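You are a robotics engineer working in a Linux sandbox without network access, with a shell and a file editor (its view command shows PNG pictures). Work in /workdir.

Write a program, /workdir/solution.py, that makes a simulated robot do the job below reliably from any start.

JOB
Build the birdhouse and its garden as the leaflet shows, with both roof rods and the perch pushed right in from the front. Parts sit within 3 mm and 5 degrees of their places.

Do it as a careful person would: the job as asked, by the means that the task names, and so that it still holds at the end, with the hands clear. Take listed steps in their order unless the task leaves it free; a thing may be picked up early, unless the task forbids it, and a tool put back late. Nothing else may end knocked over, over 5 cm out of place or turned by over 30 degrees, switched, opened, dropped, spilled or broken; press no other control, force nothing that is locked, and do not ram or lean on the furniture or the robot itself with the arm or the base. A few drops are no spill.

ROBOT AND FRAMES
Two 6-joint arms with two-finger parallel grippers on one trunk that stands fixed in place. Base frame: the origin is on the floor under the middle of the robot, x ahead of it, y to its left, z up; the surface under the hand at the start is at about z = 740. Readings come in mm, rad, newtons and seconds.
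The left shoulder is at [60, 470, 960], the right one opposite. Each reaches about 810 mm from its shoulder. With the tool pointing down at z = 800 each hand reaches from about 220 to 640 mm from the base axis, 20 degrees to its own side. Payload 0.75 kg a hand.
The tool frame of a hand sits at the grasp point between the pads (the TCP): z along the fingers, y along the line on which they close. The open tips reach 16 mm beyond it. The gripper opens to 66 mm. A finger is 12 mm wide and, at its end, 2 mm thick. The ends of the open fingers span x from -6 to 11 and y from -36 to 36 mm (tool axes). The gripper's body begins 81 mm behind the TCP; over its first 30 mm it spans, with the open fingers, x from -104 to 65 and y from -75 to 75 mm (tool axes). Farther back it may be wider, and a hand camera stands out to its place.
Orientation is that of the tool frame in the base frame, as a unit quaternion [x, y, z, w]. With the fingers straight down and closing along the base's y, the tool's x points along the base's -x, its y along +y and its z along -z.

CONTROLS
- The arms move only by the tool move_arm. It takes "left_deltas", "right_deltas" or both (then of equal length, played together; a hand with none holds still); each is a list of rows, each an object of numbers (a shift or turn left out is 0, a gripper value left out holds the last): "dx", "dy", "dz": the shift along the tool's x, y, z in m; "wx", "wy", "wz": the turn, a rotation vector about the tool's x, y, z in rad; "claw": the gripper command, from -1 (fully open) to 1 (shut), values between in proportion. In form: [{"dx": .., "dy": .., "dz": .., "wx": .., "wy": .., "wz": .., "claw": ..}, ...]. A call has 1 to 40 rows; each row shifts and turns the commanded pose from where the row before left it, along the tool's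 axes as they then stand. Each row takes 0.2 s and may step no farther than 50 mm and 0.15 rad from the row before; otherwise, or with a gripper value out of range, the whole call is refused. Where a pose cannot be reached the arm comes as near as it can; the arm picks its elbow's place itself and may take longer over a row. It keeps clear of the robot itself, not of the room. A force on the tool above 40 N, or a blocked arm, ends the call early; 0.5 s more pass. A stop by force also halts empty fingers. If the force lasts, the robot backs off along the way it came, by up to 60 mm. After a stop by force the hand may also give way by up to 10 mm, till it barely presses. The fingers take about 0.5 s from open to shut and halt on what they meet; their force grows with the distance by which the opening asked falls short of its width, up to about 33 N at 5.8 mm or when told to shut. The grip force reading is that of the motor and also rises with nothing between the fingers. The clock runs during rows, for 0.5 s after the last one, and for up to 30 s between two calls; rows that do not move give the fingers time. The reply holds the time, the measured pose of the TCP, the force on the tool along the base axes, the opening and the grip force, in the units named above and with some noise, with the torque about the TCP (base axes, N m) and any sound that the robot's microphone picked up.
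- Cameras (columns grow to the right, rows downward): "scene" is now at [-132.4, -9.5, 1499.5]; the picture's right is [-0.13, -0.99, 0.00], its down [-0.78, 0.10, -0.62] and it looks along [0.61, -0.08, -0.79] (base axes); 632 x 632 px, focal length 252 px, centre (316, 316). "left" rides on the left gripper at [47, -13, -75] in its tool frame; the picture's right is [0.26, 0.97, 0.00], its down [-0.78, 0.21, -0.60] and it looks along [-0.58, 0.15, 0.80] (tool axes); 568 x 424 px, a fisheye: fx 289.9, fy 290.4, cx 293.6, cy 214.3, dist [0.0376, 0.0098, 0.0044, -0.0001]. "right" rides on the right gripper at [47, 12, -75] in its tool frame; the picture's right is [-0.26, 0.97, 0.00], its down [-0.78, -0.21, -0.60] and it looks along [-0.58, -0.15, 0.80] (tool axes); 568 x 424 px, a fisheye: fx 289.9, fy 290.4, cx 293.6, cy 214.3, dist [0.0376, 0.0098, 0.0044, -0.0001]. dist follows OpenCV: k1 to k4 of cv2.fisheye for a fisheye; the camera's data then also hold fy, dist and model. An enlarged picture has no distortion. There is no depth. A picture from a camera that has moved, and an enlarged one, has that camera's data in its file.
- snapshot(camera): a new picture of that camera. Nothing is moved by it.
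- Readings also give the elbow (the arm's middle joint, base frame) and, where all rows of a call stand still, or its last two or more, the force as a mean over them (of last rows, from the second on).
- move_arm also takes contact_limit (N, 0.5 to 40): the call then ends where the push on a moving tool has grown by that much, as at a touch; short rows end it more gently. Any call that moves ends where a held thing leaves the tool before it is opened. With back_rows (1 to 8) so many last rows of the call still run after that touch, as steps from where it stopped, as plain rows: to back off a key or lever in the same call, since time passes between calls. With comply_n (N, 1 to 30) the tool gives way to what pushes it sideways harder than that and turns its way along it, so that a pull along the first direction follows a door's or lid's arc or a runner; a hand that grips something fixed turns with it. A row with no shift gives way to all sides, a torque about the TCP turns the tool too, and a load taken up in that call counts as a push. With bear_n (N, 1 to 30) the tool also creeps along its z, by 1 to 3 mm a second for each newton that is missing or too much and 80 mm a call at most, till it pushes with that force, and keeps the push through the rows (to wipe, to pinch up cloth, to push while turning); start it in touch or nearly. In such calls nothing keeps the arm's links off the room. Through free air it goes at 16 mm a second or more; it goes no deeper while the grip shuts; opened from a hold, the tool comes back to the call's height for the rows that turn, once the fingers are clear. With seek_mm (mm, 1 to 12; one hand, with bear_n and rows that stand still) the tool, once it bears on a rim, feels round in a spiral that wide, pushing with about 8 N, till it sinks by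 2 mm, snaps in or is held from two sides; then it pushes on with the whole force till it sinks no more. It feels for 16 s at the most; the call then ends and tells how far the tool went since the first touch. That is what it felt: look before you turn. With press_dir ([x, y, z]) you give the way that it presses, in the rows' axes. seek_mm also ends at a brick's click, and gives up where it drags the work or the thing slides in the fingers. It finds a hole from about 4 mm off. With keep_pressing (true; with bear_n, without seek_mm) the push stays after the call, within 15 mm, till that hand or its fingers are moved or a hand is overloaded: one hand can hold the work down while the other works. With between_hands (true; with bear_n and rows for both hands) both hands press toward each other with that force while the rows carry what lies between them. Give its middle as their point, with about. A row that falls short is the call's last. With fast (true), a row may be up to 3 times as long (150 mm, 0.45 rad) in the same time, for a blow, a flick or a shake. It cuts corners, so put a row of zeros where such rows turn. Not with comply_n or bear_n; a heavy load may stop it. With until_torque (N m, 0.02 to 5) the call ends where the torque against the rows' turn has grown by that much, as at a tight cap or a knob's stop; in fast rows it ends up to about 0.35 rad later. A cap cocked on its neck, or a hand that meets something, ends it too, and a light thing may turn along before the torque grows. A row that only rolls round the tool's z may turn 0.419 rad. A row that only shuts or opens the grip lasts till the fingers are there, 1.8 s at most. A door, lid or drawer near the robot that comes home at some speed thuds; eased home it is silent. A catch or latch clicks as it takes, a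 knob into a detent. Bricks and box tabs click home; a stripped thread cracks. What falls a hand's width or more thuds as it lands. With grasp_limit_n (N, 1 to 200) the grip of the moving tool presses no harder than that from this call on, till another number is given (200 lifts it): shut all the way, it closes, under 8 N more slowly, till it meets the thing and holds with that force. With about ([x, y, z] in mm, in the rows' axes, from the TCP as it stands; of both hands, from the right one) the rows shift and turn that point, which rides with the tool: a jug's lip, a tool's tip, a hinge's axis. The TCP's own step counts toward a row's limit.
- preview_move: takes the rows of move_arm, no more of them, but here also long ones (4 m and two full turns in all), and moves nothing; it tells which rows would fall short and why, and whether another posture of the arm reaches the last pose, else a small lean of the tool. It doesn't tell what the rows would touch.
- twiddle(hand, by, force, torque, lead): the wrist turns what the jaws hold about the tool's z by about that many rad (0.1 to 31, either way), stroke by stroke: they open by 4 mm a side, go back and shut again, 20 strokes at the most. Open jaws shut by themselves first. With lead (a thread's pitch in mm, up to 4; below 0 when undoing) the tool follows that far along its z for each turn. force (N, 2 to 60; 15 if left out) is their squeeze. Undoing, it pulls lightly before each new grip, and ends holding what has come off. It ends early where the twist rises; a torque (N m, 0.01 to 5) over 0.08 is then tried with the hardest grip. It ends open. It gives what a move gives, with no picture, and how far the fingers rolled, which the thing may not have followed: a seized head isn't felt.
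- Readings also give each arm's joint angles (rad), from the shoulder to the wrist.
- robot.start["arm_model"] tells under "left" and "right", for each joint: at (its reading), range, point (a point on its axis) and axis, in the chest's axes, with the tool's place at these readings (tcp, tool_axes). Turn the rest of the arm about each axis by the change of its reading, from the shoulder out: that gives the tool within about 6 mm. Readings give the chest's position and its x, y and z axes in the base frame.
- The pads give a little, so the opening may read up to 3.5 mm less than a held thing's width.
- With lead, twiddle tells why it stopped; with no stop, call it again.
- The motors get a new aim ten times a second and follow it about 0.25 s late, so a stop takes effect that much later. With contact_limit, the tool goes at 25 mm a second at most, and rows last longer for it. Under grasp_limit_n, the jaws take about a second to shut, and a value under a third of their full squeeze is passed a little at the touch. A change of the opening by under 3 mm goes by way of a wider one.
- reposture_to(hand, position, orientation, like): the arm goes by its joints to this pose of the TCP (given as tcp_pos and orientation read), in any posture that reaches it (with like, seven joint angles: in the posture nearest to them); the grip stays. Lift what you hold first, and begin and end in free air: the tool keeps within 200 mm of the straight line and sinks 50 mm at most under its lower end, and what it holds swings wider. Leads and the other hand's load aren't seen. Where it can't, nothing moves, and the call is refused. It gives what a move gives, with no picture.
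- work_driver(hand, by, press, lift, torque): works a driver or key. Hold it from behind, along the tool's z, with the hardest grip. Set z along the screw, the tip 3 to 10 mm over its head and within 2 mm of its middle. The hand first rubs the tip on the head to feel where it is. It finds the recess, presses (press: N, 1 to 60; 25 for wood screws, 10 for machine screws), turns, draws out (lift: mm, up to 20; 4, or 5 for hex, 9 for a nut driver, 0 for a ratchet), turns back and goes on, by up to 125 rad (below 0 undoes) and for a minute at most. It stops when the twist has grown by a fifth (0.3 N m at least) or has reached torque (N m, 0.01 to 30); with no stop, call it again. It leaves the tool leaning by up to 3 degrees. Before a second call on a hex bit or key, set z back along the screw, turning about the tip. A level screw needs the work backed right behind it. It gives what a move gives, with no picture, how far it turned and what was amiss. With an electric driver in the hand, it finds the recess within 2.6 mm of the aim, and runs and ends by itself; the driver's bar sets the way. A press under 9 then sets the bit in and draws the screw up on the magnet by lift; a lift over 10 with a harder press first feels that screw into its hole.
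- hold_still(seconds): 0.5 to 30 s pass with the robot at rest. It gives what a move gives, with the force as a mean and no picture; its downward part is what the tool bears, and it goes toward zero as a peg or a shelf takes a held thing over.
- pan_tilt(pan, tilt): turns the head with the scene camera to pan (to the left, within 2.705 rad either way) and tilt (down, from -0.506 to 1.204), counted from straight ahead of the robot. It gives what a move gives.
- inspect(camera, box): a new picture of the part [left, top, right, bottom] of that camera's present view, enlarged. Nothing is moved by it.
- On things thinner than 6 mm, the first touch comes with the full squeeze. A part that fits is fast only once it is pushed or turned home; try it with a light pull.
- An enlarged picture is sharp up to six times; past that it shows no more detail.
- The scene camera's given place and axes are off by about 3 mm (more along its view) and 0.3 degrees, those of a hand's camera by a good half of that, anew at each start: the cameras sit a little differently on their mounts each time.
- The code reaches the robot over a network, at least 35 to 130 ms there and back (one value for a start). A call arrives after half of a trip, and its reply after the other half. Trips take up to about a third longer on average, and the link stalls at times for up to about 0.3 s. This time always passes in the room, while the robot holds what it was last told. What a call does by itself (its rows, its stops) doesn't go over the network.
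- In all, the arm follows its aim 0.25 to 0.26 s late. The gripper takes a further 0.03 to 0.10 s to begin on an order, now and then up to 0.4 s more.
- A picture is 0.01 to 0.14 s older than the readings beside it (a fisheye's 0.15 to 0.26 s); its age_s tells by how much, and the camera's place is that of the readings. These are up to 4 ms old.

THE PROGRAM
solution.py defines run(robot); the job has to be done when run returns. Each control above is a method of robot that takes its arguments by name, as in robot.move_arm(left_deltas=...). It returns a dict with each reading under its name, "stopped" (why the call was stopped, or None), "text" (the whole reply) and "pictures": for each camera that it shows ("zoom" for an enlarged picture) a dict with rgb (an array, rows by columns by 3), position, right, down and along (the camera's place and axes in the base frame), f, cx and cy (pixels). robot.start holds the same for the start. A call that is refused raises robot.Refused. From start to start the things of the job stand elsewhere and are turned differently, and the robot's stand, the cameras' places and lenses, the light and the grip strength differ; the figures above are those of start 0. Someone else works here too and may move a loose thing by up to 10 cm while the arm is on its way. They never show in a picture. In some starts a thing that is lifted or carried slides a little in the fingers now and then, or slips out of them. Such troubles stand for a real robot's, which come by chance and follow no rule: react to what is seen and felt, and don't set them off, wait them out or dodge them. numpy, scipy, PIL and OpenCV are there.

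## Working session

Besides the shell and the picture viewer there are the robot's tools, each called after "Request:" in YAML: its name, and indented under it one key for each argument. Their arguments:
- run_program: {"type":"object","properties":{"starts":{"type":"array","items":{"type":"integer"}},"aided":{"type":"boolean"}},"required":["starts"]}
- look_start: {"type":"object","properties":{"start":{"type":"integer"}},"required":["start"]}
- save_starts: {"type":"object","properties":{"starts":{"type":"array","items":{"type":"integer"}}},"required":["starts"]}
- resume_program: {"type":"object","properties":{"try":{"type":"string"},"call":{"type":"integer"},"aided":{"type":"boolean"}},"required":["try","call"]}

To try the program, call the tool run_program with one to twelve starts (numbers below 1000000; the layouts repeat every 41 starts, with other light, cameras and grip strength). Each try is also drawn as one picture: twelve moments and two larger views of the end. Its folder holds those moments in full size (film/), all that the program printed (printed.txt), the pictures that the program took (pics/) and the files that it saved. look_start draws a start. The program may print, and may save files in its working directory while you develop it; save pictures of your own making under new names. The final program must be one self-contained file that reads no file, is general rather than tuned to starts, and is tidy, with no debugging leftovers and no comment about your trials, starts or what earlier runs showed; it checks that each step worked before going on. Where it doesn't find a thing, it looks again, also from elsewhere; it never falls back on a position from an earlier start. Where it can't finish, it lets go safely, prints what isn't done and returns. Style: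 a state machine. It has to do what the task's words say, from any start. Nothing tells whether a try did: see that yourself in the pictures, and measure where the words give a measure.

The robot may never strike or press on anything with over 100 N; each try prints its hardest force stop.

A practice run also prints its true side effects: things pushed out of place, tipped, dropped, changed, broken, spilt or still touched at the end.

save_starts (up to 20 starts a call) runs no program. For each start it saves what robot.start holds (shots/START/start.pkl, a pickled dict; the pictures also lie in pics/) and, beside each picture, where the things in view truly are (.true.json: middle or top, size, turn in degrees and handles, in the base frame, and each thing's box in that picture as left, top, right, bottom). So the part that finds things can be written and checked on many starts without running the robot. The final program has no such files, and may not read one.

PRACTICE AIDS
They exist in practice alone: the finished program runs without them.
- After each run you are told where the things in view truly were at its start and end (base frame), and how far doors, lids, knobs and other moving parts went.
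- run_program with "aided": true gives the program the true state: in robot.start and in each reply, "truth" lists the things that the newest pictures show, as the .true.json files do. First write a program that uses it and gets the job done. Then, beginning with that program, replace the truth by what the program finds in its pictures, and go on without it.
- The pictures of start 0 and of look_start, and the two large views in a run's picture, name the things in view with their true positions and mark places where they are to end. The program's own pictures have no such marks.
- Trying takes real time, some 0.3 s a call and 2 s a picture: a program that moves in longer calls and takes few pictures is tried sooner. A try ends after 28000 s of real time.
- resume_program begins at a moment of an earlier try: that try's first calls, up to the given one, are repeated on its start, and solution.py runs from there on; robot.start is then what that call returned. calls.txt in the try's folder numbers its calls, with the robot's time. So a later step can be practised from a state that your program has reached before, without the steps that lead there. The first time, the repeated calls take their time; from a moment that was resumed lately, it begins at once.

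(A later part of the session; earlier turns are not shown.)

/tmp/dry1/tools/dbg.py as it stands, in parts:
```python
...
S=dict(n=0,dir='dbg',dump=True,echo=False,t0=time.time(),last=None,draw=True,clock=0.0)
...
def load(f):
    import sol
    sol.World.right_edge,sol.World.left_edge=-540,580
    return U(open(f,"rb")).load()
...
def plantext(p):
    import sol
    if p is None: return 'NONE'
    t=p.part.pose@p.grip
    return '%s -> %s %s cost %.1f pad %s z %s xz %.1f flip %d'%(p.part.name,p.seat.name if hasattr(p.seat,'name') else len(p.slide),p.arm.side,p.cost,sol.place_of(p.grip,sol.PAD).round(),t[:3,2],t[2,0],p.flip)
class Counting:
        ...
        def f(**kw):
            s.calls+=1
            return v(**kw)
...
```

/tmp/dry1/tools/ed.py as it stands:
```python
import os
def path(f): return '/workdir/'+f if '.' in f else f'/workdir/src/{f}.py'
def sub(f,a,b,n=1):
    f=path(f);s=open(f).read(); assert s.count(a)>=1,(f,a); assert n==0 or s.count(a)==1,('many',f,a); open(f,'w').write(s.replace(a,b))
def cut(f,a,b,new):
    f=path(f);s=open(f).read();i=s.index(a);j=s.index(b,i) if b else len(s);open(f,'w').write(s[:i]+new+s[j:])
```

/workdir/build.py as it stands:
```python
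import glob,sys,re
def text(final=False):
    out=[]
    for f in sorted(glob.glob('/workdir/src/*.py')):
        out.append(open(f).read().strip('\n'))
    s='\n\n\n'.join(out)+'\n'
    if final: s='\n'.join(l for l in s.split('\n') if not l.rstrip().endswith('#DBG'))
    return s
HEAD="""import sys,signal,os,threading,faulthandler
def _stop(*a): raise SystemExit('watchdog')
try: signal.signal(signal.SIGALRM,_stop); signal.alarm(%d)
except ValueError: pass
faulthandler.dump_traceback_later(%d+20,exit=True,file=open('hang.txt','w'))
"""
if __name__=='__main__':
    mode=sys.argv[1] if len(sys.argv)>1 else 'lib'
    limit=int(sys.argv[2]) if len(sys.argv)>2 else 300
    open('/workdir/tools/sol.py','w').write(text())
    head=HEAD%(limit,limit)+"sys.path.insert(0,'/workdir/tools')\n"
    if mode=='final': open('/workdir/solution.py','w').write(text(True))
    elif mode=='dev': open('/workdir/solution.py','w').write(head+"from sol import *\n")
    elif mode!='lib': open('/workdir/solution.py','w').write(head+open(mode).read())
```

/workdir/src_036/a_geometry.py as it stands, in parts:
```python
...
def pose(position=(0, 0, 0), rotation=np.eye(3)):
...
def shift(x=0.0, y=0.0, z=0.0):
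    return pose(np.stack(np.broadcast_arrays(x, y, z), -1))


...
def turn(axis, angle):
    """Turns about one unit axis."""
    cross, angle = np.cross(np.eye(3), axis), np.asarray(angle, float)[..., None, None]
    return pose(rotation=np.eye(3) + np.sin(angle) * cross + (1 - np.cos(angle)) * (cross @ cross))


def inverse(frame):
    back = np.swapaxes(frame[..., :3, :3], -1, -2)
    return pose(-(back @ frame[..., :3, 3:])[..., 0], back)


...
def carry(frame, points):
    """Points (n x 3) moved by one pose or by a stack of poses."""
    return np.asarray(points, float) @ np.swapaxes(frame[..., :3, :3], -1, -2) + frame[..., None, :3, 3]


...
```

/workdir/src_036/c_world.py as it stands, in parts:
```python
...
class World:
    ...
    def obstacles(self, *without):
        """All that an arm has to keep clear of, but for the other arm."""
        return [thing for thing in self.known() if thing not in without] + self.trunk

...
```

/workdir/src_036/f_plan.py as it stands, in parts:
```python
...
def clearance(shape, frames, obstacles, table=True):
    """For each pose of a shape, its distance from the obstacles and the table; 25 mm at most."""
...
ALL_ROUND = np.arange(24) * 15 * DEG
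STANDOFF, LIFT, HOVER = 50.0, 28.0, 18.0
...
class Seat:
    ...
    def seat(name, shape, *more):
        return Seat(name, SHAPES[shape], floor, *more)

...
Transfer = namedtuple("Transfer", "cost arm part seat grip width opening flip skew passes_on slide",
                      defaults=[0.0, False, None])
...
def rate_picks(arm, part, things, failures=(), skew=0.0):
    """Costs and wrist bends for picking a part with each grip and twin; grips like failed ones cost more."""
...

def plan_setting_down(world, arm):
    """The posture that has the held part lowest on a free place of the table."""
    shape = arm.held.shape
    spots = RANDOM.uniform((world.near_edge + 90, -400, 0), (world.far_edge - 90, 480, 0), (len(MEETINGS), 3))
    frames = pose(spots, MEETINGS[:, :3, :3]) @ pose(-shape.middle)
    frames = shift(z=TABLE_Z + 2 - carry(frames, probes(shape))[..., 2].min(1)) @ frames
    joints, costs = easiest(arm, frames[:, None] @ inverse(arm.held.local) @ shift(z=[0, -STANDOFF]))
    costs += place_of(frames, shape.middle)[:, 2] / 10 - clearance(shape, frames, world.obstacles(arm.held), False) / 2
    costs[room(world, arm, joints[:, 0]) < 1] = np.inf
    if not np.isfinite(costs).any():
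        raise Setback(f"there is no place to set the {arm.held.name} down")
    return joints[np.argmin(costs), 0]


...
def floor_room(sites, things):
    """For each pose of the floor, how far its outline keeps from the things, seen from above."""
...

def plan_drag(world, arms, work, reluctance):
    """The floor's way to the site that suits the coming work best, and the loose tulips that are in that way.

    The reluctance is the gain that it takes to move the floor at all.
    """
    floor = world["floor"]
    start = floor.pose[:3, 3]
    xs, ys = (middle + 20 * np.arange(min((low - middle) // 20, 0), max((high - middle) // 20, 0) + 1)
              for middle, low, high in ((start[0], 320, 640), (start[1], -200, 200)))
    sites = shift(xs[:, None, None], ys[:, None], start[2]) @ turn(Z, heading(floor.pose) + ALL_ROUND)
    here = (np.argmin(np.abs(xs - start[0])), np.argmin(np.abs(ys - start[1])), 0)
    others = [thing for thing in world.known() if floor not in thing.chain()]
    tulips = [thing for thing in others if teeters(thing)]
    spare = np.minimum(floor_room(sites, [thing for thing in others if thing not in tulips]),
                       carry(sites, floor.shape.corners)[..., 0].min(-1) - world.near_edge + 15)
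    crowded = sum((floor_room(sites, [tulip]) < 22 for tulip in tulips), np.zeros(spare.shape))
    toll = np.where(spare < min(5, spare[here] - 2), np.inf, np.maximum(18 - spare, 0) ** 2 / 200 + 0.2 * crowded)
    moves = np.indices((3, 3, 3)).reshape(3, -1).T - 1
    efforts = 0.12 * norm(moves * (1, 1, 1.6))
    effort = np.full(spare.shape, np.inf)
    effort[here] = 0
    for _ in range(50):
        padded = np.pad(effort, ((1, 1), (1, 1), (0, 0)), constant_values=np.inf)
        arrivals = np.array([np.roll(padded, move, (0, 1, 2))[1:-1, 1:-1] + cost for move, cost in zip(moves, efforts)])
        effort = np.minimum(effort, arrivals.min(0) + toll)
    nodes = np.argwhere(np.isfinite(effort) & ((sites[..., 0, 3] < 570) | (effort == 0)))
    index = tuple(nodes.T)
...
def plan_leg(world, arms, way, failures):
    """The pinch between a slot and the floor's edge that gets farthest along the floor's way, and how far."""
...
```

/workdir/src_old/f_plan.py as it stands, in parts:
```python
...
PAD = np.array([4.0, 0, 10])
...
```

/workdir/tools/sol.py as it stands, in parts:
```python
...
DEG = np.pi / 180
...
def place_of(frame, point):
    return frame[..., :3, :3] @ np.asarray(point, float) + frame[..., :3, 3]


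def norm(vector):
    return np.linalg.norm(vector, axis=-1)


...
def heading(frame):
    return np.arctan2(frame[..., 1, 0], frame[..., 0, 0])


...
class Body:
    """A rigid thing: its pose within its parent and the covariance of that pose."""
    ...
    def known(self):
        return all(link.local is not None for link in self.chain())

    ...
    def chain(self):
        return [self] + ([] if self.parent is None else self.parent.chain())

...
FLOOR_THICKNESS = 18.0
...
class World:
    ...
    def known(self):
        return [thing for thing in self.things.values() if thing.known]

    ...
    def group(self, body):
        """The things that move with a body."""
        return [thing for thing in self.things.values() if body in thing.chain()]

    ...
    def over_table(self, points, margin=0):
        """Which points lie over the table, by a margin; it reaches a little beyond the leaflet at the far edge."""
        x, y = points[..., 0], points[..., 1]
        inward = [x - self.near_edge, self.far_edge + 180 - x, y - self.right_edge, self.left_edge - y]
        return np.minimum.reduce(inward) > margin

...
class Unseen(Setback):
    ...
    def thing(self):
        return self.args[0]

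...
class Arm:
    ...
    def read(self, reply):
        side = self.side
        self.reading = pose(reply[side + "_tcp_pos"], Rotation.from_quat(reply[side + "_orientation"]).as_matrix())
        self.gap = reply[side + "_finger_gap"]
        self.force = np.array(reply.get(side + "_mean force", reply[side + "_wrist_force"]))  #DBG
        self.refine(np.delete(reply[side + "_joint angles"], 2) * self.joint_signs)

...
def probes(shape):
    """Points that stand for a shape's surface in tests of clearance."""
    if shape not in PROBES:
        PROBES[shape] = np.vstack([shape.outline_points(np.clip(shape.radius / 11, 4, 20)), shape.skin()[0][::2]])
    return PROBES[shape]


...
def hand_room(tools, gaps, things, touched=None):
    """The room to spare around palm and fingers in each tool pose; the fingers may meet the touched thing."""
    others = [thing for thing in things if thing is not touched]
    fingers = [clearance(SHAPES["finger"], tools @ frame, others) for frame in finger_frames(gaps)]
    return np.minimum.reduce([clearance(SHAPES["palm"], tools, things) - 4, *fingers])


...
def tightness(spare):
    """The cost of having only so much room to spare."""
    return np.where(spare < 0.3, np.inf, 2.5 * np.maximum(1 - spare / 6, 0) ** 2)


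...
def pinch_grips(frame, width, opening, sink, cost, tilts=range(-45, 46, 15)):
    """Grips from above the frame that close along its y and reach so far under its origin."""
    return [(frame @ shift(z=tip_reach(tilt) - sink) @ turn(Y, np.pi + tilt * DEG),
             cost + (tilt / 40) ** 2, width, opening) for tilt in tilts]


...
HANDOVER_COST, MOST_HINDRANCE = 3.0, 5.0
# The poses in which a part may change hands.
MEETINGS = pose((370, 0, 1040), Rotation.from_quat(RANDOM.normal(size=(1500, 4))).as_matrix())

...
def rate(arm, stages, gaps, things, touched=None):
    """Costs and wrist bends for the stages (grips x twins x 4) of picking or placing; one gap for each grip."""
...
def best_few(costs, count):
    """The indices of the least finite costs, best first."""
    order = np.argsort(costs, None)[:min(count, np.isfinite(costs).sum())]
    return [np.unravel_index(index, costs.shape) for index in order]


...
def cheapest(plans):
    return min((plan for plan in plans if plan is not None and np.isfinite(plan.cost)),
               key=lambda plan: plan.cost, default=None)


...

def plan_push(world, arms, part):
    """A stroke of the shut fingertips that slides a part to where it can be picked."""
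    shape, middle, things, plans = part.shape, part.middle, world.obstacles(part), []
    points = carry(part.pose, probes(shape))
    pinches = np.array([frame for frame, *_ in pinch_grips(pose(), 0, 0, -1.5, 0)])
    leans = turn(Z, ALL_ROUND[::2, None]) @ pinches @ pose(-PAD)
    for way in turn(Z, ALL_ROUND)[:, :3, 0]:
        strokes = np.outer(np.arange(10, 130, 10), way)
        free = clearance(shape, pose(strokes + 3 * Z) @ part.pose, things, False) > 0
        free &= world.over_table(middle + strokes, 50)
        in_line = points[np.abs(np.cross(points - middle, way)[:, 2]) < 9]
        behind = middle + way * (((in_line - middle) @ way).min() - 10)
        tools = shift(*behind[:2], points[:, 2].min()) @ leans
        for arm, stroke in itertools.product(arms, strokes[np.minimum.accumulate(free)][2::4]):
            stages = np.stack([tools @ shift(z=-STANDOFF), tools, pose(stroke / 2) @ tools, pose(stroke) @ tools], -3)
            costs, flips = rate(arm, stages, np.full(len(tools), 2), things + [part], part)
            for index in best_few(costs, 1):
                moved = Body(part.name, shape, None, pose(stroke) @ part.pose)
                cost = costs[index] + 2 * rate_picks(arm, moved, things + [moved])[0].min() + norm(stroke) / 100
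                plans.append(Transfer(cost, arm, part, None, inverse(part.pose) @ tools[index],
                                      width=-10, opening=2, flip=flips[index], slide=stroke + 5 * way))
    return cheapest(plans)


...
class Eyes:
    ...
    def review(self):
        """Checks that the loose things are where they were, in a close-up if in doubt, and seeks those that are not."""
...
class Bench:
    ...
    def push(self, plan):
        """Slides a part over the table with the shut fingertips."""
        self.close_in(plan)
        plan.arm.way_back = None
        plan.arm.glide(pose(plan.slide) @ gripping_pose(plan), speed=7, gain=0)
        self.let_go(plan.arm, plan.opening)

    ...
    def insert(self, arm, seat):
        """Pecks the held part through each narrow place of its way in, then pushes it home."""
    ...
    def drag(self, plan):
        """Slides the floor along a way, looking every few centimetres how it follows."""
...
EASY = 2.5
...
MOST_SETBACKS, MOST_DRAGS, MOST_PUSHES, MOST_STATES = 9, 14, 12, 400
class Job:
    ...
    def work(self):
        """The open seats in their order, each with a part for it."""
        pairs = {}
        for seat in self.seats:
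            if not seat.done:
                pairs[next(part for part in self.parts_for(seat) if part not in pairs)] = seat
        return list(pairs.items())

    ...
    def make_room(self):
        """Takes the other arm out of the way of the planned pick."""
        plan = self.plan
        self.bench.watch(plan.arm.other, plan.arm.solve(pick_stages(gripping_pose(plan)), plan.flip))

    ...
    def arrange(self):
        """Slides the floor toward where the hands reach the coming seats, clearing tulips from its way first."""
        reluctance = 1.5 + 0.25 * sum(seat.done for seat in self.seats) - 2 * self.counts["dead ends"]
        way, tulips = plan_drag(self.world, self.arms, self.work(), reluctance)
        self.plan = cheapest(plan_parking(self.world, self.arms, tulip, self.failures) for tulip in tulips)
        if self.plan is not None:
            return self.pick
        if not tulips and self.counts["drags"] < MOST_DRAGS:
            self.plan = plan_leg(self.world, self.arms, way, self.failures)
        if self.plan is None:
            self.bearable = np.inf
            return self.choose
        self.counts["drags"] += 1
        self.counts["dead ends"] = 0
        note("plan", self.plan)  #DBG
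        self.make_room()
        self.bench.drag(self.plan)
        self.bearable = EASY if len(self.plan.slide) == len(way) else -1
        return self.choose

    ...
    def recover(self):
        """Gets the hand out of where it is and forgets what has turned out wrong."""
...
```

```bash
cd /workdir && sed -n '/^class Eyes/,$p' src/g_eyes.py
```

```text
class Eyes:
    """Keeps the world's model in step with what the three cameras show."""

    def __init__(self, robot, world):
        self.robot, self.world = robot, world
        picture = robot.start["pictures"]["scene"]
        self.scene = Camera("scene", picture, None, picture_pose(picture))

    def view(self, camera, points, margin=12):
        """An enlarged picture of the region around these points."""
        reply = self.robot.inspect(camera=camera.name, box=camera.box(points, margin))
        return View(reply["pictures"]["zoom"], camera)

    def overview(self):
        return self.view(self.scene, [(x, y, TABLE_Z) for x in (230, 800) for y in (-470, 560)])

    def look(self, thing, base, points, arms=(), margin=15):
        """Fits a thing, a base near it and the arms' hands to new pictures of these points."""
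        views = [self.view(self.scene, points, margin + 25)] + [self.view(arm.camera, points, margin) for arm in arms]
        around = [] if base is None else [other for other in self.world.group(base) if other is not thing]
        doubts = {} if base is None else {base: play_of(base)}
        doubts.update({arm.hand: arm.hand_doubt() for arm in arms})
        doubts[thing] = play_of(thing)
        sought = list(doubts)
        doubts.update({other: doubt(0.35, (0.6 if other.shape.axis.any() else 2.2, 0.4, 0.4))
                       for other in around if other is not base})
        before, best = {body: body.local for body in doubts}, (0.4, None)
        alike = LOOK_ALIKES.get(thing.name, []) if thing.parent is None and thing is not base else []
        for widen, (index, twist) in itertools.product((1, 3, 7), enumerate([np.eye(4), *alike])):
            if index == 0 and best[0] > 0.72:
                break
            thing.local = thing.local @ twist
            fit(self.world, views, [thing] + around,
                {body: covariance * (widen ** 2 if body in sought else 1) for body, covariance in doubts.items()})
            merit = min(agreement([thing]), agreement([thing] + around)) - 0.012 * widen
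            if merit > best[0]:
                best = (merit, {body: (body.local, body.covariance) for body in sought})
                for other in around:
                    other.sighted = other.pose if other.match > 0.55 or other.seen < 30 else None
            restore(before)
        if best[1] is None:
            raise Unseen(thing)
        for body, (local, covariance) in best[1].items():
            body.local, body.covariance = local, covariance
        for arm in arms:
            arm.learn()

    def plausible(self, body, poses):
        """Which poses have the thing over the table: in a usual place, or neither in the air nor inside another."""
        middles = place_of(poses, body.shape.middle)
        gaps = clearance(body.shape, poses, [thing for thing in self.world.known() if body not in thing.chain()], False)
        resting = middles[:, 2] < place_of(stances(body), body.shape.middle)[:, 2].max() + 4
        sunk = (carry(poses, probes(body.shape))[..., 2].min(1) < TABLE_Z - 1.2) | (gaps < -2.5)
        at_home = (norm(middles[:, None] - place_of(self.world.homes_of(body), body.shape.middle)) < 10).any(1)
        return ((resting | (gaps < 5)) & ~sunk | at_home) & self.world.over_table(middles)

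    def leads(self, body, view, most_tilt):
        """The poses of a thing that suit the colours in a view best, and its usual places near them."""
        search, homes = Search(self.world, view, body, self.world.group(body)), self.world.homes_of(body)
        resting = stances(body) if body.name in BASES else propped(body, most_tilt)
        guesses = np.concatenate([homes, search.guesses(resting, 4000 + 200 * most_tilt)])
        guesses = guesses[self.plausible(body, guesses)][:2500 + 30 * most_tilt]
        spread = doubt(np.array([1, 1, most_tilt / 180]) * body.shape.radius / 10, (most_tilt / 10, most_tilt / 10, 10))
        leads = search.best(guesses, spread, 6 + most_tilt // 15) if len(guesses) else []
        log("find", body.name, [(int(a), round(float(c), 2), f[:3, 3].round().tolist(), int(heading(f) / DEG)) for a, c, f in leads[:3]])  #DBG
        frames = []
        for gain, share, frame in leads:
            new = not any(np.allclose(frame, other, 0, POSE_SLACK) for other in frames)
            if new and gain > 0.6 * leads[0][0] and share > 0.25:
                frames.append(frame)
        twins = [frame @ twist for frame in frames[:1] for twist in LOOK_ALIKES.get(body.name, [])]
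        return [home for home in homes if any(norm(place_of(home - frame, body.shape.middle)) < 30 for frame in frames)
                ] + frames + twins

    def find(self, body, views):
        """Seeks a thing anywhere in the views by its colours, then tries the best places by its edges in close-ups."""
        note("find", self, body, views)  #DBG
        before, is_base = (body.parent, body.local), body.name in BASES
        body.parent, body.local = None, np.eye(4)
        things = self.world.group(body)
        nominal = {thing: thing.local for thing in things}
        doubts = {thing: play_of(thing) for thing in things}
        best, close_ups, aim, in_sight = (0.5, None, nominal), None, np.zeros(3), 0
        may_lean = not is_base and (len(views) > 1 or body.name in LOOSE)
        for most_tilt, view in itertools.product((0, 90) if may_lean else (0,), views):
            for frame in self.leads(body, view, most_tilt) if best[0] < 0.75 else []:
                restore({**nominal, body: frame})
                if norm(body.middle - aim) > 30:
                    if best[0] > 0.7:
                        continue
                    close_ups = [self.view(each.camera, extent_of(*things), 25) for each in views]
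                    aim, in_sight = body.middle, 0
                ray = unit(body.middle - view.camera.pose[:3, 3])
                depth = np.r_[ray @ frame[:3, :3] * most_tilt / 6, 0, 0, 0]
                doubts[body] = (flat_doubt(body.shape.radius / 25, 3) if is_base
                                else 2 * play_of(body) + np.outer(depth, depth))
                fit(self.world, close_ups, things, doubts)
                in_sight = in_sight or body.seen
                nearby = pose(np.outer([0, -3, 3, -6, 6, -9, 9], ray)) @ body.pose
                frames = nearby[:1] if is_base else np.concatenate([settled(body, ray)[None], nearby])
                frames = frames[self.plausible(body, frames)]
                at_home = any(np.allclose(body.pose, home, 0, POSE_SLACK) for home in self.world.homes_of(body))
                merit = agreement(things, 0.7 * in_sight) * (1.2 if at_home else 1 - most_tilt / 1500)
                if merit > best[0] and len(frames):
                    best = (merit, close_ups[0], {**nominal, body: frames[0]})
        restore(best[2])
        if best[1] is None:
            body.parent, body.local = before
        else:  #DBG
            log("found", body.name, body.middle, heading(body.pose) / DEG, best[0])  #DBG
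        return best[1]

    def find_table(self, view):
        """Finds the table's edges and the leaflet, which stands square to them."""
        world, xs, ys = self.world, np.arange(190, 860, 3), np.arange(-750, 750, 3)
        pixels = view.pixels(carry(inverse(self.scene.pose), shift(xs[:, None], ys, TABLE_Z)[..., :3, 3]))
        cloth, paper = view.likeness(pixels, CLOTH) - view.likeness(pixels, ROBOT), view.likeness(pixels, PRINT)
        near = np.argmin(np.cumsum(cloth[:, np.abs(ys) < 350].mean(1) - 0.3)[xs < 420])
        strips = ndimage.uniform_filter(paper - cloth, (5, 140))
        rise = np.roll(strips, -3, 0) - np.roll(strips, 2, 0)
        likely = (np.abs(xs - xs[near] - 400) < 80)[:, None] & (np.abs(ys) < 360)
        far, middle = np.unravel_index(np.argmax(rise * likely), rise.shape)
        shown = view.inside(pixels[near:far])
        covered = np.cumsum((cloth[near:far] * shown).sum(0) / (shown.sum(0) + 1) - 0.15)
        world.near_edge, world.far_edge = xs[near], xs[far] - 3
        world.right_edge, world.left_edge = min(ys[np.argmin(covered)], -400), max(ys[np.argmax(covered)], 400)
        world["leaflet"].local = shift(world.far_edge, ys[middle], TABLE_Z)
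        fit(world, [view], [world["leaflet"]], {world["leaflet"]: doubt((3, 25, 0), (0, 1, 0.5))})
        log("table", xs[near], xs[far], ys[middle], world.right_edge, world.left_edge)  #DBG

    def survey(self):
        """Finds the table's edges, the floor and the holders, and levels the scene camera on them."""
        world, view = self.world, self.overview()
        self.find_table(view)
        close_ups = [close_up for name in BASES if (close_up := self.find(world[name], [view]))]
        if len(close_ups) < 3:
            raise Setback("the kit is not to be seen")
        things = [thing for thing in world.known() if thing.name != "leaflet"]
        to_camera = adjoint(inverse(self.scene.pose) @ pose(extent_of(*things).mean(0)))
        doubts = {self.scene: to_camera @ doubt((0, 0, 4), (0.3, 0.3, 0)) @ to_camera.T}
        fit(world, close_ups, things, {**doubts, **{thing: play_of(thing) for thing in things}})

    def confirms(self, body, view):
        """Whether a view shows a thing where it is thought to be, or too little of it to tell."""
        things, local = self.world.group(body), body.local
        note("quiet", True)  #DBG
        fit(self.world, [view], things, {body: play_of(body) / 4})
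        note("quiet", False)  #DBG
        moved, body.local = norm((body.local - local)[:3, 3]), local
        seen = sum(thing.seen for thing in things)
        if not (seen < 6 or (agreement(things) > 0.45 * seen / (seen + 3) and moved < 4)):  #DBG
            log("review doubts", body.name, seen, agreement(things), moved)  #DBG
        return seen < 6 or (agreement(things) > 0.45 * seen / (seen + 3) and moved < 4)

    def review(self):
        """Checks that the loose things are where they were, in a close-up if in doubt, and seeks those that are not."""
        view = self.overview()
        for body in [thing for thing in self.world.things.values() if thing.parent is None and thing.name != "leaflet"]:
            if body.known and self.confirms(body, view):
                continue
            if not body.known or not self.confirms(body, self.view(self.scene, extent_of(body), 25)):
                self.find(body, [view])
```

```bash
cd /workdir && cat > /tmp/e2.py <<'EOF'
import sys; sys.path.insert(0,'tools')
from ed import sub
sub('f_plan','''# The poses in which a part may change hands.
''','''# The poses of the tool that have the shut fingertips just over the origin.
POKES = turn(Z, ALL_ROUND[::2, None]) @ np.array([frame for frame, *_ in pinch_grips(pose(), 0, 0, -1.5, 0)]) @ pose(-PAD)
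# The poses in which a part may change hands.
''')
sub('f_plan','''def plan_push(world, arms, part):
    """A stroke of the shut fingertips that slides a part to where it can be picked."""
    shape, middle, things, plans = part.shape, part.middle, world.obstacles(part), []
    points = carry(part.pose, probes(shape))
    pinches = np.array([frame for frame, *_ in pinch_grips(pose(), 0, 0, -1.5, 0)])
    leans = turn(Z, ALL_ROUND[::2, None]) @ pinches @ pose(-PAD)
''','''def plan_stroke(arm, part, things, start, stroke, failures=()):
    """The best pose for a stroke of the shut fingertips that begins at a point and pushes a part along."""
    tools = pose(start) @ POKES
    stages = np.stack([tools @ shift(z=-STANDOFF), tools, pose(stroke / 2) @ tools, pose(stroke) @ tools], -3)
    pushed = [thing for thing in things if part in thing.chain()]
    costs, flips = rate(arm, stages, np.full(len(tools), 2), [thing for thing in things if thing not in pushed])
    spare = hand_room(stages[:, :, :2].reshape(-1, 4, 4), 2, pushed, part)
    costs += tightness(spare.reshape(*costs.shape, 2).min(-1))
    return cheapest(Transfer(costs[index], arm, part, None, inverse(part.pose) @ tools[index], width=-10, opening=2,
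                             flip=flips[index], slide=stroke) for index in best_few(costs, 1))


def plan_push(world, arms, part):
    """A stroke that slides a part to where it can be picked."""
    shape, middle, things, plans = part.shape, part.middle, world.obstacles(part), []
    points = carry(part.pose, probes(shape))
''')
EOF
sed -n 1,200p src/a_geometry.py | grep -n "^def \|^[A-Z]" ; sed -n 1,110p src/c_world.py; cat /tmp/a.txt /tmp/b.txt | grep -v 'table [0-9]'
```

```text
3:Every thing on the table has a model whose edges are fitted to the scene and
6:Lengths are in mm, angles in rad, and poses are 4 x 4 matrices.
19:DEG = np.pi / 180
20:X, Y, Z = np.eye(3)
21:TABLE_Z = 740.0
26:def pose(position=(0, 0, 0), rotation=np.eye(3)):
35:def shift(x=0.0, y=0.0, z=0.0):
39:def spin(vector):
45:def turn(axis, angle):
51:def inverse(frame):
56:def nudge(step):
62:def step_of(frame):
68:def carry(frame, points):
73:def place_of(frame, point):
77:def norm(vector):
81:def unit(vector):
86:def axes(z, x):
93:def about(point, frame):
98:def adjoint(frame):
107:def doubt(millimetres, degrees, pivot=(0, 0, 0)):
113:def flat_doubt(millimetres, degrees):
118:def root_of(covariance):
126:def between(start, end, millimetres, radians):
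133:def heading(frame):
137:def flattened(frame):


# Each holder's load: name, shape and place in the holder.
STOCK = {
    "wall holder": [("plain gable", "plain gable", shift(0, 81, 15)),
                    ("entrance gable", "entrance gable", shift(0, 27, 15)),
                    ("second wall", "wall", shift(0, -27, 15)),
                    ("first wall", "wall", shift(0, -81, 15))],
    "roof holder": [("ridge", "ridge", shift(0, 54, 5)),
                    ("first roof panel", "roof", shift(0, 0, 47)),
                    ("second roof panel", "roof", shift(0, -54, 47))],
    "rod rest": [("first rod", "rod", shift(-45, -50, 25)),
                 ("second rod", "rod", shift(0, -50, 25)),
                 ("perch", "perch", shift(45, 15.5, 25))],
    "garden holder": [("first fence", "fence", shift(0, -75, 15)),
                      ("second fence", "fence", shift(0, -25, 15)),
                      ("pink tulip", "pink tulip", shift(0, 25, 15)),
                      ("yellow tulip", "yellow tulip", shift(0, 75, 15))],
}
# These parts may start out of their holders.
LOOSE = ("perch", "pink tulip", "yellow tulip")


class World:
    """All bodies, as far as their places are known."""

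    def __init__(self):
        self.things = {name: Body(name, SHAPES[name]) for name in ["floor", *STOCK, "leaflet"]}
        for holder, load in STOCK.items():
            for name, shape, place in load:
                self.things[name] = Body(name, SHAPES[shape], *(() if name in LOOSE else (self[holder], place)))
        self.homes = [(SHAPES[shape], self[holder], place)
                      for holder, load in STOCK.items() for _, shape, place in load]
        self.trunk = [Body(name, SHAPES[name], None, shift(y=y))
                      for name, y in (("deck", 0), ("mast", 0), ("shoulder", 470), ("shoulder", -470))]
        self.links = list(self.trunk)
        self.near_edge, self.far_edge, self.right_edge, self.left_edge = 190, 760, -700, 700

    def __getitem__(self, name):
        return self.things[name]

    def known(self):
        return [thing for thing in self.things.values() if thing.known]

    def obstacles(self, *without):
        """All that an arm has to keep clear of, but for the other arm."""
        return [thing for thing in self.known() if thing not in without] + self.trunk

    def group(self, body):
        """The things that move with a body."""
        return [thing for thing in self.things.values() if body in thing.chain()]

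    def homes_of(self, part):
        """The poses that a part of this shape has in the holders and in the house, but for those that are taken."""
        homes = [base.pose @ place for shape, base, place in self.homes if shape is part.shape and base.known]
        taken = [other.middle for other in self.known() if other.shape is part.shape and other is not part]
        free = [home for home in homes if all(norm(place_of(home, part.shape.middle) - spot) > 10 for spot in taken)]
        return np.reshape(free, (-1, 4, 4))

    def over_table(self, points, margin=0):
        """Which points lie over the table, by a margin; it reaches a little beyond the leaflet at the far edge."""
        x, y = points[..., 0], points[..., 1]
        inward = [x - self.near_edge, self.far_edge + 180 - x, y - self.right_edge, self.left_edge - y]
        return np.minimum.reduce(inward) > margin

    def cast(self, eye, rays, without=()):
        """Distance and colour of what each ray meets first."""
        with np.errstate(divide="ignore"):
            depth = np.where(rays[:, 2] < -0.01, (TABLE_Z - eye[2]) / rays[:, 2], 1e5)
        colour = np.where(self.over_table(eye + rays * depth[:, None]), CLOTH, NOTHING)
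        for body in self.known() + self.links:
            if body in without:
                continue
            frame = body.pose
            way = place_of(frame, body.shape.middle) - eye
            clear = way @ way - body.shape.radius ** 2
            near = np.nonzero(rays @ way > (np.sqrt(clear) if clear > 0 else -np.inf))[0]
            if len(near):
                reach, paint = body.shape.cast((eye - frame[:3, 3]) @ frame[:3, :3], rays[near] @ frame[:3, :3])
                first = reach < depth[near]
                depth[near[first]], colour[near[first]] = reach[first], paint[first]
        return depth, colour
29 (431,-62,-121): DRAGr2(391,-22,-92) BGl0.7 FGl0.1 LWl1.0 >l4.3 RWr3.9 Rr0.2 RRPr0.7 LRPr1.6 RRr0.0 LRr0.8 Pr1.4 PTl0.1 LFl0.9 RFl2.4 YTr4.3 [29s]
37 (411,78,176): DRAGl7(371,78,-78) BGl0.0 FGl0.0 LWl0.0 RWl0.6 Rr1.3 LRPr1.1 RRPr1.2 RRr0.0 LRr1.0 >r4.9 Pl3.5 PTl0.1 YTl0.1 LFl1.9 RFl1.9 [22s]
0 (500,-69,-83): DRAGr4(420,-29,-38) BGl0.2 FGl0.3 LWl1.7 DRAGr4(420,-49,-98) >l4.3 RWr3.9 Rr0.2 RRPr0.9 LRPr0.9 RRr0.0 LRr1.0 Pr3.4 PTl0.1 YTl0.5 LFl0.9 RFl1.8 [33s]
```

```bash
cd /workdir && cat > /tmp/e2.py <<'EOF'
import sys; sys.path.insert(0,'tools')
from ed import sub
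s=open('src/f_plan.py').read()
a=s.index('def plan_push('); b=s.index('def plan_setting_down(')
s=s[:a]+'''def plan_stroke(world, arms, thing, start, stroke):
    """The easiest way to push a thing along with a stroke of the shut fingertips that begins at this point."""
    pushed, tools, plans = world.group(thing), pose(start) @ POKES, []
    stages = np.stack([tools @ shift(z=-STANDOFF), tools, pose(stroke / 2) @ tools, pose(stroke) @ tools], -3)
    spare = hand_room(stages[:, :, :2].reshape(-1, 4, 4), 2, pushed).reshape(*tools.shape[:2], 2).min(-1)
    for arm in arms:
        costs, flips = rate(arm, stages, np.full(len(tools), 2), world.obstacles(*pushed))
        costs += tightness(spare + 2)
        plans += [Transfer(costs[index], arm, thing, None, inverse(thing.pose) @ tools[index],
                           width=-10, opening=2, flip=flips[index], slide=stroke) for index in best_few(costs, 1)]
    return cheapest(plans)


def plan_push(world, arms, part):
    """A stroke that slides a part to where it can be picked."""
    shape, middle, things, plans = part.shape, part.middle, world.obstacles(part), []
    points = carry(part.pose, probes(shape))
    for way in turn(Z, ALL_ROUND)[:, :3, 0]:
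        strokes = np.outer(np.arange(10, 130, 10), way)
        free = clearance(shape, pose(strokes + 3 * Z) @ part.pose, things, False) > 0
        free &= world.over_table(middle + strokes, 50)
        in_line = points[np.abs(np.cross(points - middle, way)[:, 2]) < 9]
        behind = middle + way * (((in_line - middle) @ way).min() - 10)
        for stroke in strokes[np.minimum.accumulate(free)][2::4]:
            plan = plan_stroke(world, arms, part, np.r_[behind[:2], points[:, 2].min()], stroke + 5 * way)
            if plan is not None:
                moved = Body(part.name, shape, None, pose(stroke) @ part.pose)
                pick = min(rate_picks(arm, moved, things + [moved])[0].min() for arm in arms)
                plans.append(plan._replace(cost=plan.cost + 2 * pick + norm(stroke) / 100))
    return cheapest(plans)


'''+s[b:]
s=s.rstrip('\n')+'''


def plan_shove(world, arms, way):
    """The stroke against the floor's edge that gets the house farthest along its way."""
    floor, strokes, plans = world["floor"], [], []
    others = [thing for thing in world.known() if floor not in thing.chain()]

    def distance(site):
        return norm(carry(site, floor.shape.corners) - carry(way[:4][-1], floor.shape.corners)).mean()

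    for inward, share, length in itertools.product((X, -X, Y, -Y), (-0.8, -0.4, 0, 0.4, 0.8), (15, 30, 50)):
        spot = (share * np.cross(Z, inward) - inward) * floor.shape.high - (FLOOR_THICKNESS - 2) * Z
        site = floor.pose @ pose(inward * length) @ turn(Z, np.cross(spot, inward)[2] * length / FOOT_RADIUS ** 2)
        before, after = floor_room(np.array([floor.pose, site]), others)
        on_table = world.over_table(carry(site, floor.shape.corners), -10).all()
        if on_table and after > min(before - 2, 12) and distance(site) < distance(floor.pose) - 4:
            start = place_of(floor.pose, spot - 14 * inward)
            strokes.append((distance(site), start, place_of(site, spot) - start))
    for left, start, stroke in sorted(strokes, key=lambda row: row[0])[:12]:
        plan = plan_stroke(world, arms, floor, start, stroke)
        plans.append(plan and plan._replace(cost=plan.cost + left / 10))
    return cheapest(plans)
'''
open('src/f_plan.py','w').write(s)
sub('f_plan','''# The poses in which a part may change hands.
''','''# How far the floor's feet lie from its middle, which decides how much a push turns it.
FOOT_RADIUS = 100.0
# The poses of the tool that have the shut fingertips just over the origin.
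POKES = turn(Z, ALL_ROUND[::2, None]) @ [frame @ pose(-PAD) for frame, *_ in pinch_grips(pose(), 0, 0, -1.5, 0)]
# The poses in which a part may change hands.
''')
sub('f_plan','''def plan_drag(world, arms, work, reluctance):''','''def plan_drag(world, arms, work, reluctance, burden):''')
sub('f_plan','''    The reluctance is the gain that it takes to move the floor at all.
''','''    The reluctance is the gain that it takes to move the floor at all; the burden is the cost of each step of the way.
''')
sub('f_plan','efforts = 0.12 * norm(','efforts = burden * norm(')
sub('i_job','''        """Slides the floor toward where the hands reach the coming seats, clearing tulips from its way first."""
        reluctance = 1.5 + 0.25 * sum(seat.done for seat in self.seats) - 2 * self.counts["dead ends"]
        way, tulips = plan_drag(self.world, self.arms, self.work(), reluctance)
''','''        """Slides the floor toward where the hands reach the coming seats, clearing tulips from its way first.

        Once the ridge is on, the house is too heavy to be dragged by a pinch, and is pushed.
        """
        heavy = self.ridge.done
        reluctance = 1.5 + 0.25 * sum(seat.done for seat in self.seats) - 2 * self.counts["dead ends"]
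        way, tulips = plan_drag(self.world, self.arms, self.work(), reluctance, 0.5 if heavy else 0.12)
''')
sub('i_job','''        if not tulips and self.counts["drags"] < MOST_DRAGS:
            self.plan = plan_leg(self.world, self.arms, way, self.failures)
''','''        if len(way) and not tulips and self.counts["drags"] < MOST_DRAGS:
            self.plan = (plan_shove(self.world, self.arms, way) if heavy
                         else plan_leg(self.world, self.arms, way, self.failures))
''')
sub('i_job','''        self.bench.drag(self.plan)
        self.bearable = EASY if len(self.plan.slide) == len(way) else -1
''','''        (self.bench.push if heavy else self.bench.drag)(self.plan)
        self.bearable = EASY if heavy or len(self.plan.slide) == len(way) else -1
''')
EOF
python3 /tmp/e2.py; tail -3 src/f_plan.py; head -3 src/g_eyes.py; python3 build.py; grep -n "def plantext" -A10 tools/dbg.py; cat tools/res.sh; cat exp/dev.py; cat /tmp/a.txt /tmp/b.txt | grep -v 'table [0-9]'
```

```text
        plan = plan_stroke(world, arms, floor, start, stroke)
        plans.append(plan and plan._replace(cost=plan.cost + left / 10))
    return cheapest(plans)
# ---------------------------------------------------------------- looking

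BASES = ["floor", *STOCK]
102:def plantext(p):
103-    import sol
104-    if p is None: return 'NONE'
105-    t=p.part.pose@p.grip
106-    return '%s -> %s %s cost %.1f pad %s z %s xz %.1f flip %d'%(p.part.name,p.seat.name if hasattr(p.seat,'name') else len(p.slide),p.arm.side,p.cost,sol.place_of(p.grip,sol.PAD).round(),t[:3,2],t[2,0],p.flip)
107-class Counting:
108-    def __init__(s,r,calls=0): s.r=r;s.calls=calls;S['robot']=s
109-    def __getattr__(s,k):
110-        v=getattr(s.r,k)
111-        if k in('start','Refused') or not callable(v): return v
112-        def f(**kw):
#!/bin/bash
# res.sh RUN_START CALL STATE [STOP] [limit]
r=${1%_*}; k=${1#*_}
f=/workdir/runs/${r}_start$k/dbg/job_$(printf %03d $2)_$3.pkl
ls $f || exit 1
stop=None; [ -n "$4" ] && stop="'$4'"
sed -e "s#^RESUME=.*#RESUME='$f'#" -e "s#^STOP=.*#STOP=$stop#" /workdir/exp/dev.py > /workdir/exp/dev_r.py
cd /workdir && python3 build.py exp/dev_r.py ${5:-900}
import os; os.environ['OPENBLAS_NUM_THREADS']='1'
import sol,dbg,traceback,cv2
cv2.setNumThreads(1)
said=[]
sol.print=lambda *a: said.append(' '.join(map(str,a)))
RESUME=None
STOP=None
def hook(job,state):
    if STOP and state=='choose' and all(s.done for s in job.seats if STOP in s.name): raise SystemExit('stop')
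DROP=0
def inject(robot):
    import numpy as np
    rng=np.random.default_rng(int(abs(sum(robot.start['left_tcp_pos'])*10))+int(robot.start['pictures']['scene']['f']*100))
    todo=[n for l in sol.STOCK.values() for n,_,_ in l if rng.random()<DROP];dbg.log('TODROP',todo)
    old=sol.Bench.travel
    def travel(self,arm,joints):
        if arm.held is not None and arm.held.name in todo:
            todo.remove(arm.held.name);path=arm.paced(sol.route(self.world,arm,joints),36);k=int((len(path)+1)*rng.random())
            if k: arm.follow(path[:k])
            dbg.log('INJECT',arm.held.name,arm.held.middle)
            arm.grip(arm.gap+16);arm.grip(0);raise sol.Setback('injected drop of '+arm.held.name)
        old(self,arm,joints)
    sol.Bench.travel=travel
def run(robot):
    if DROP and not RESUME: inject(robot)
    r=dbg.Counting(robot);dbg.S['hook']=hook;job=None
    try:
        if RESUME:
            job=dbg.load(RESUME);_,n,state=os.path.basename(RESUME)[:-4].split('_',2);r.calls=int(n)
            job.counts["setbacks"]=0
            for a in job.arms: a.errand=getattr(a,'errand',job.plan)
            job.run(getattr(job,state))
        else:
            job=sol.Job(r);job.run(job.survey)
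    except BaseException as e:
        dbg.log('CRASH',traceback.format_exc());print('CRASH',repr(e))
    print('done',sum(s.done for s in job.seats),'setbacks',len(said),said[-1:] )
29 (431,-62,-121): DRAGr2(391,-22,-92) BGl0.7 FGl0.1 LWl1.0 >l4.3 RWr3.9 Rr0.2 RRPr0.7 LRPr1.6 RRr0.0 LRr0.8 Pr1.4 PTl0.1 LFl0.9 RFl2.4 YTr4.3 [29s]
37 (411,78,176): DRAGl7(371,78,-78) BGl0.0 FGl0.0 LWl0.0 RWl0.6 Rr1.3 LRPr1.1 RRPr1.2 RRr0.0 LRr1.0 >r4.9 Pl3.5 PTl0.1 YTl0.1 LFl1.9 RFl1.9 [22s]
35 (555,127,90): GHl0.0 DRAGl10(455,127,-59) BGl0.1 FGl0.1 LWl0.1 RWl1.8 >r4.7 Rl3.0 RRPr1.2 LRPr1.9 RRr0.4 LRr1.2 Pr2.5 PTl0.1 YTl0.2 LFl1.3 RFl1.3 [30s]
0 (500,-69,-83): DRAGr4(420,-29,-38) BGl0.2 FGl0.3 LWl1.7 DRAGr4(420,-49,-98) >l4.3 RWr3.9 Rr0.2 RRPr0.9 LRPr0.9 RRr0.0 LRr1.0 Pr3.4 PTl0.1 YTl0.5 LFl0.9 RFl1.8 [33s]
1 (515,57,175): GHl0.0 GHl0.0 DRAGl9(355,37,-80) BGl0.0 FGl0.0 LWl0.0 RWl1.4 Rr0.5 RRPr0.6 LRPr1.2 RRr0.0 LRr0.9 >r4.2 Pl3.5 YTl0.7 PTl0.7 LFl1.9 RFl1.9 [32s]
```

```bash
cd /workdir && ls runs/036_start201/dbg | grep arrange | tr '\n' ' '; ls runs/036_start117/dbg | grep arrange | tr '\n' ' '; cat > /tmp/t2.py <<'EOF'
import os; os.environ['OPENBLAS_NUM_THREADS']='1'
import sys,time; sys.path.insert(0,'tools')
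import dbg,sol
from sol import *
dbg.S.update(echo=True,dump=False,dir='/tmp/dbg')
j=dbg.load(sys.argv[1])
W=j.world;f=W['floor']
print(f.pose[:3,3],heading(f.pose)/DEG,f.shape.high,FLOOR_THICKNESS)
for x,y,a in [(0,0,-30),(0,0,30),(40,0,0),(-40,0,0),(0,40,0),(0,-40,0)]:
    t=time.time();p=plan_shove(W,j.arms,(shift(x,y)@f.pose@turn(Z,a*DEG))[None])
    print((x,y,a),dbg.plantext(p),p and p.slide,'%.1fs'%(time.time()-t))
EOF
python3 /tmp/t2.py runs/036_start193/dbg/job_572_arrange.pkl
```

```text
job_041_arrange.pkl job_384_arrange.pkl job_398_arrange.pkl job_420_arrange.pkl job_436_arrange.pkl job_460_arrange.pkl job_040_arrange.pkl job_070_arrange.pkl job_251_arrange.pkl job_333_arrange.pkl [393.69 -64.88 758.  ] -28.54840881296636 [ 85. 105.   0.] 18.0
(0, 0, -30) floor -> 3 left cost 5.3 pad [-99.  84.  -6.] z [ 0.43 -0.25 -0.87] xz -0.5 flip 1 [ 68.27 -16.03   0.  ] 3.0s
(0, 0, 30) floor -> 3 left cost 8.6 pad [-34. 119.  -6.] z [-0.43 -0.25 -0.87] xz 0.5 flip 1 [-19.42 -24.58   0.  ] 2.6s
(40, 0, 0) floor -> 3 left cost 3.0 pad [-99.  42.  -6.] z [ 0.43 -0.25 -0.87] xz -0.5 flip 1 [ 48.82 -14.78   0.  ] 2.0s
(-40, 0, 0) floor -> 3 left cost 3.9 pad [ -0. 119.  -6.] z [-0.   -0.5  -0.87] xz 0.5 flip 1 [-13.86 -25.47   0.  ] 0.6s
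(0, 40, 0) NONE None 0.2s
(0, -40, 0) floor -> 3 left cost 3.2 pad [ -0. 119.  -6.] z [-0.   -0.5  -0.87] xz 0.5 flip 1 [-13.86 -25.47   0.  ] 1.2s
```

```bash
cd /workdir && cat > exp/shove.py <<'EOF'
import os; os.environ['OPENBLAS_NUM_THREADS']='1'
import sol,dbg,traceback,cv2
from sol import *
cv2.setNumThreads(1)
RESUME='/workdir/runs/036_start201/dbg/job_384_arrange.pkl'
def run(robot):
    r=dbg.Counting(robot)
    try:
        j=dbg.load(RESUME);r.calls=384;W=j.world;f=W['floor']
        for x,y,a in [(20,0,-35),(0,-30,25)]:
            goal=shift(x,y)@f.pose@turn(Z,a*DEG)
            print('goal',goal[:2,3].round(),round(heading(goal)/DEG),'from',f.pose[:2,3].round(),round(heading(f.pose)/DEG))
            for _ in range(3):
                j.plan=p=plan_shove(W,j.arms,goal[None])
                if p is None: print(' none');break
                try:
                    j.make_room();j.bench.push(p)
                except Setback as e:
                    print(' setback',e);j.trouble=e;j.recover()
                j.eyes.review()
                print(' ',dbg.plantext(p),p.slide.round(),'->',f.pose[:2,3].round(),round(heading(f.pose)/DEG))
    except BaseException as e:
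        print('CRASH',traceback.format_exc())
EOF
python3 build.py exp/shove.py 900
```

```text
(no output)
```

Request:
resume_program:
  try: "036_start201"
  call: 384

```text
start 201: the program crashed; ended at 519 s after 0 calls; force stops 0; side effects: none; picture: runs/037_start201/film.png
truly, at the start (base frame, mm): birdhouse floor middle [411.0, 79.0, 749.0], turned 176.0 degrees; plain gable middle [509.0, 411.0, 818.0], turned 10.0 degrees; entrance gable middle [519.0, 355.0, 818.0], turned 10.0 degrees; side wall middle [528.0, 305.0, 796.0], turned 10.0 degrees; roof panel middle [530.0, -140.0, 787.0], turned 176.0 degrees; side wall middle [538.0, 252.0, 796.0], turned 10.0 degrees; roof panel middle [531.0, -194.0, 787.0], turned 176.0 degrees; ridge board middle [530.0, -86.0, 771.0], turned 1.0 degrees; picket fence middle [384.0, 321.0, 770.0], turned 2.0 degrees; wooden tulip middle [303.0, 307.0, 767.0], turned 35.0 degrees; picket fence middle [385.0, 271.0, 770.0], turned 2.0 degrees; wooden tulip middle [266.0, 179.0, 767.0], turned -151.0 degrees; roof rod middle [325.0, -129.0, 765.0], turned 1.0 degrees; roof rod middle [280.0, -129.0, 765.0], turned 1.0 degrees; perch middle [413.0, -105.0, 746.0], turned -146.0 degrees; rod rest middle [325.0, -133.0, 754.0], turned 1.0 degrees
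truly, at the end (base frame, mm): birdhouse floor middle [377.0, 98.0, 749.0], turned -51.0 degrees; plain gable middle [437.0, 146.0, 821.0], turned -51.0 degrees; entrance gable middle [362.0, 85.0, 821.0], turned -51.0 degrees; side wall middle [368.0, 157.0, 799.0], turned 39.0 degrees; roof panel middle [376.0, 146.0, 868.0], turned 129.0 degrees; side wall middle [434.0, 76.0, 799.0], turned 39.0 degrees; roof panel middle [425.0, 87.0, 868.0], turned -51.0 degrees; ridge board middle [401.0, 116.0, 892.0], turned 39.0 degrees; picket fence middle [384.0, 321.0, 770.0], turned 2.0 degrees; wooden tulip middle [303.0, 307.0, 767.0], turned 35.0 degrees; picket fence middle [385.0, 271.0, 770.0], turned 2.0 degrees; wooden tulip middle [266.0, 179.0, 767.0], turned -151.0 degrees; roof rod middle [419.0, 77.0, 873.0], turned -51.0 degrees; roof rod middle [365.0, 142.0, 873.0], turned -51.0 degrees; perch middle [413.0, -105.0, 746.0], turned -146.0 degrees; rod rest middle [325.0, -133.0, 754.0], turned 1.0 degrees
watchdog
```

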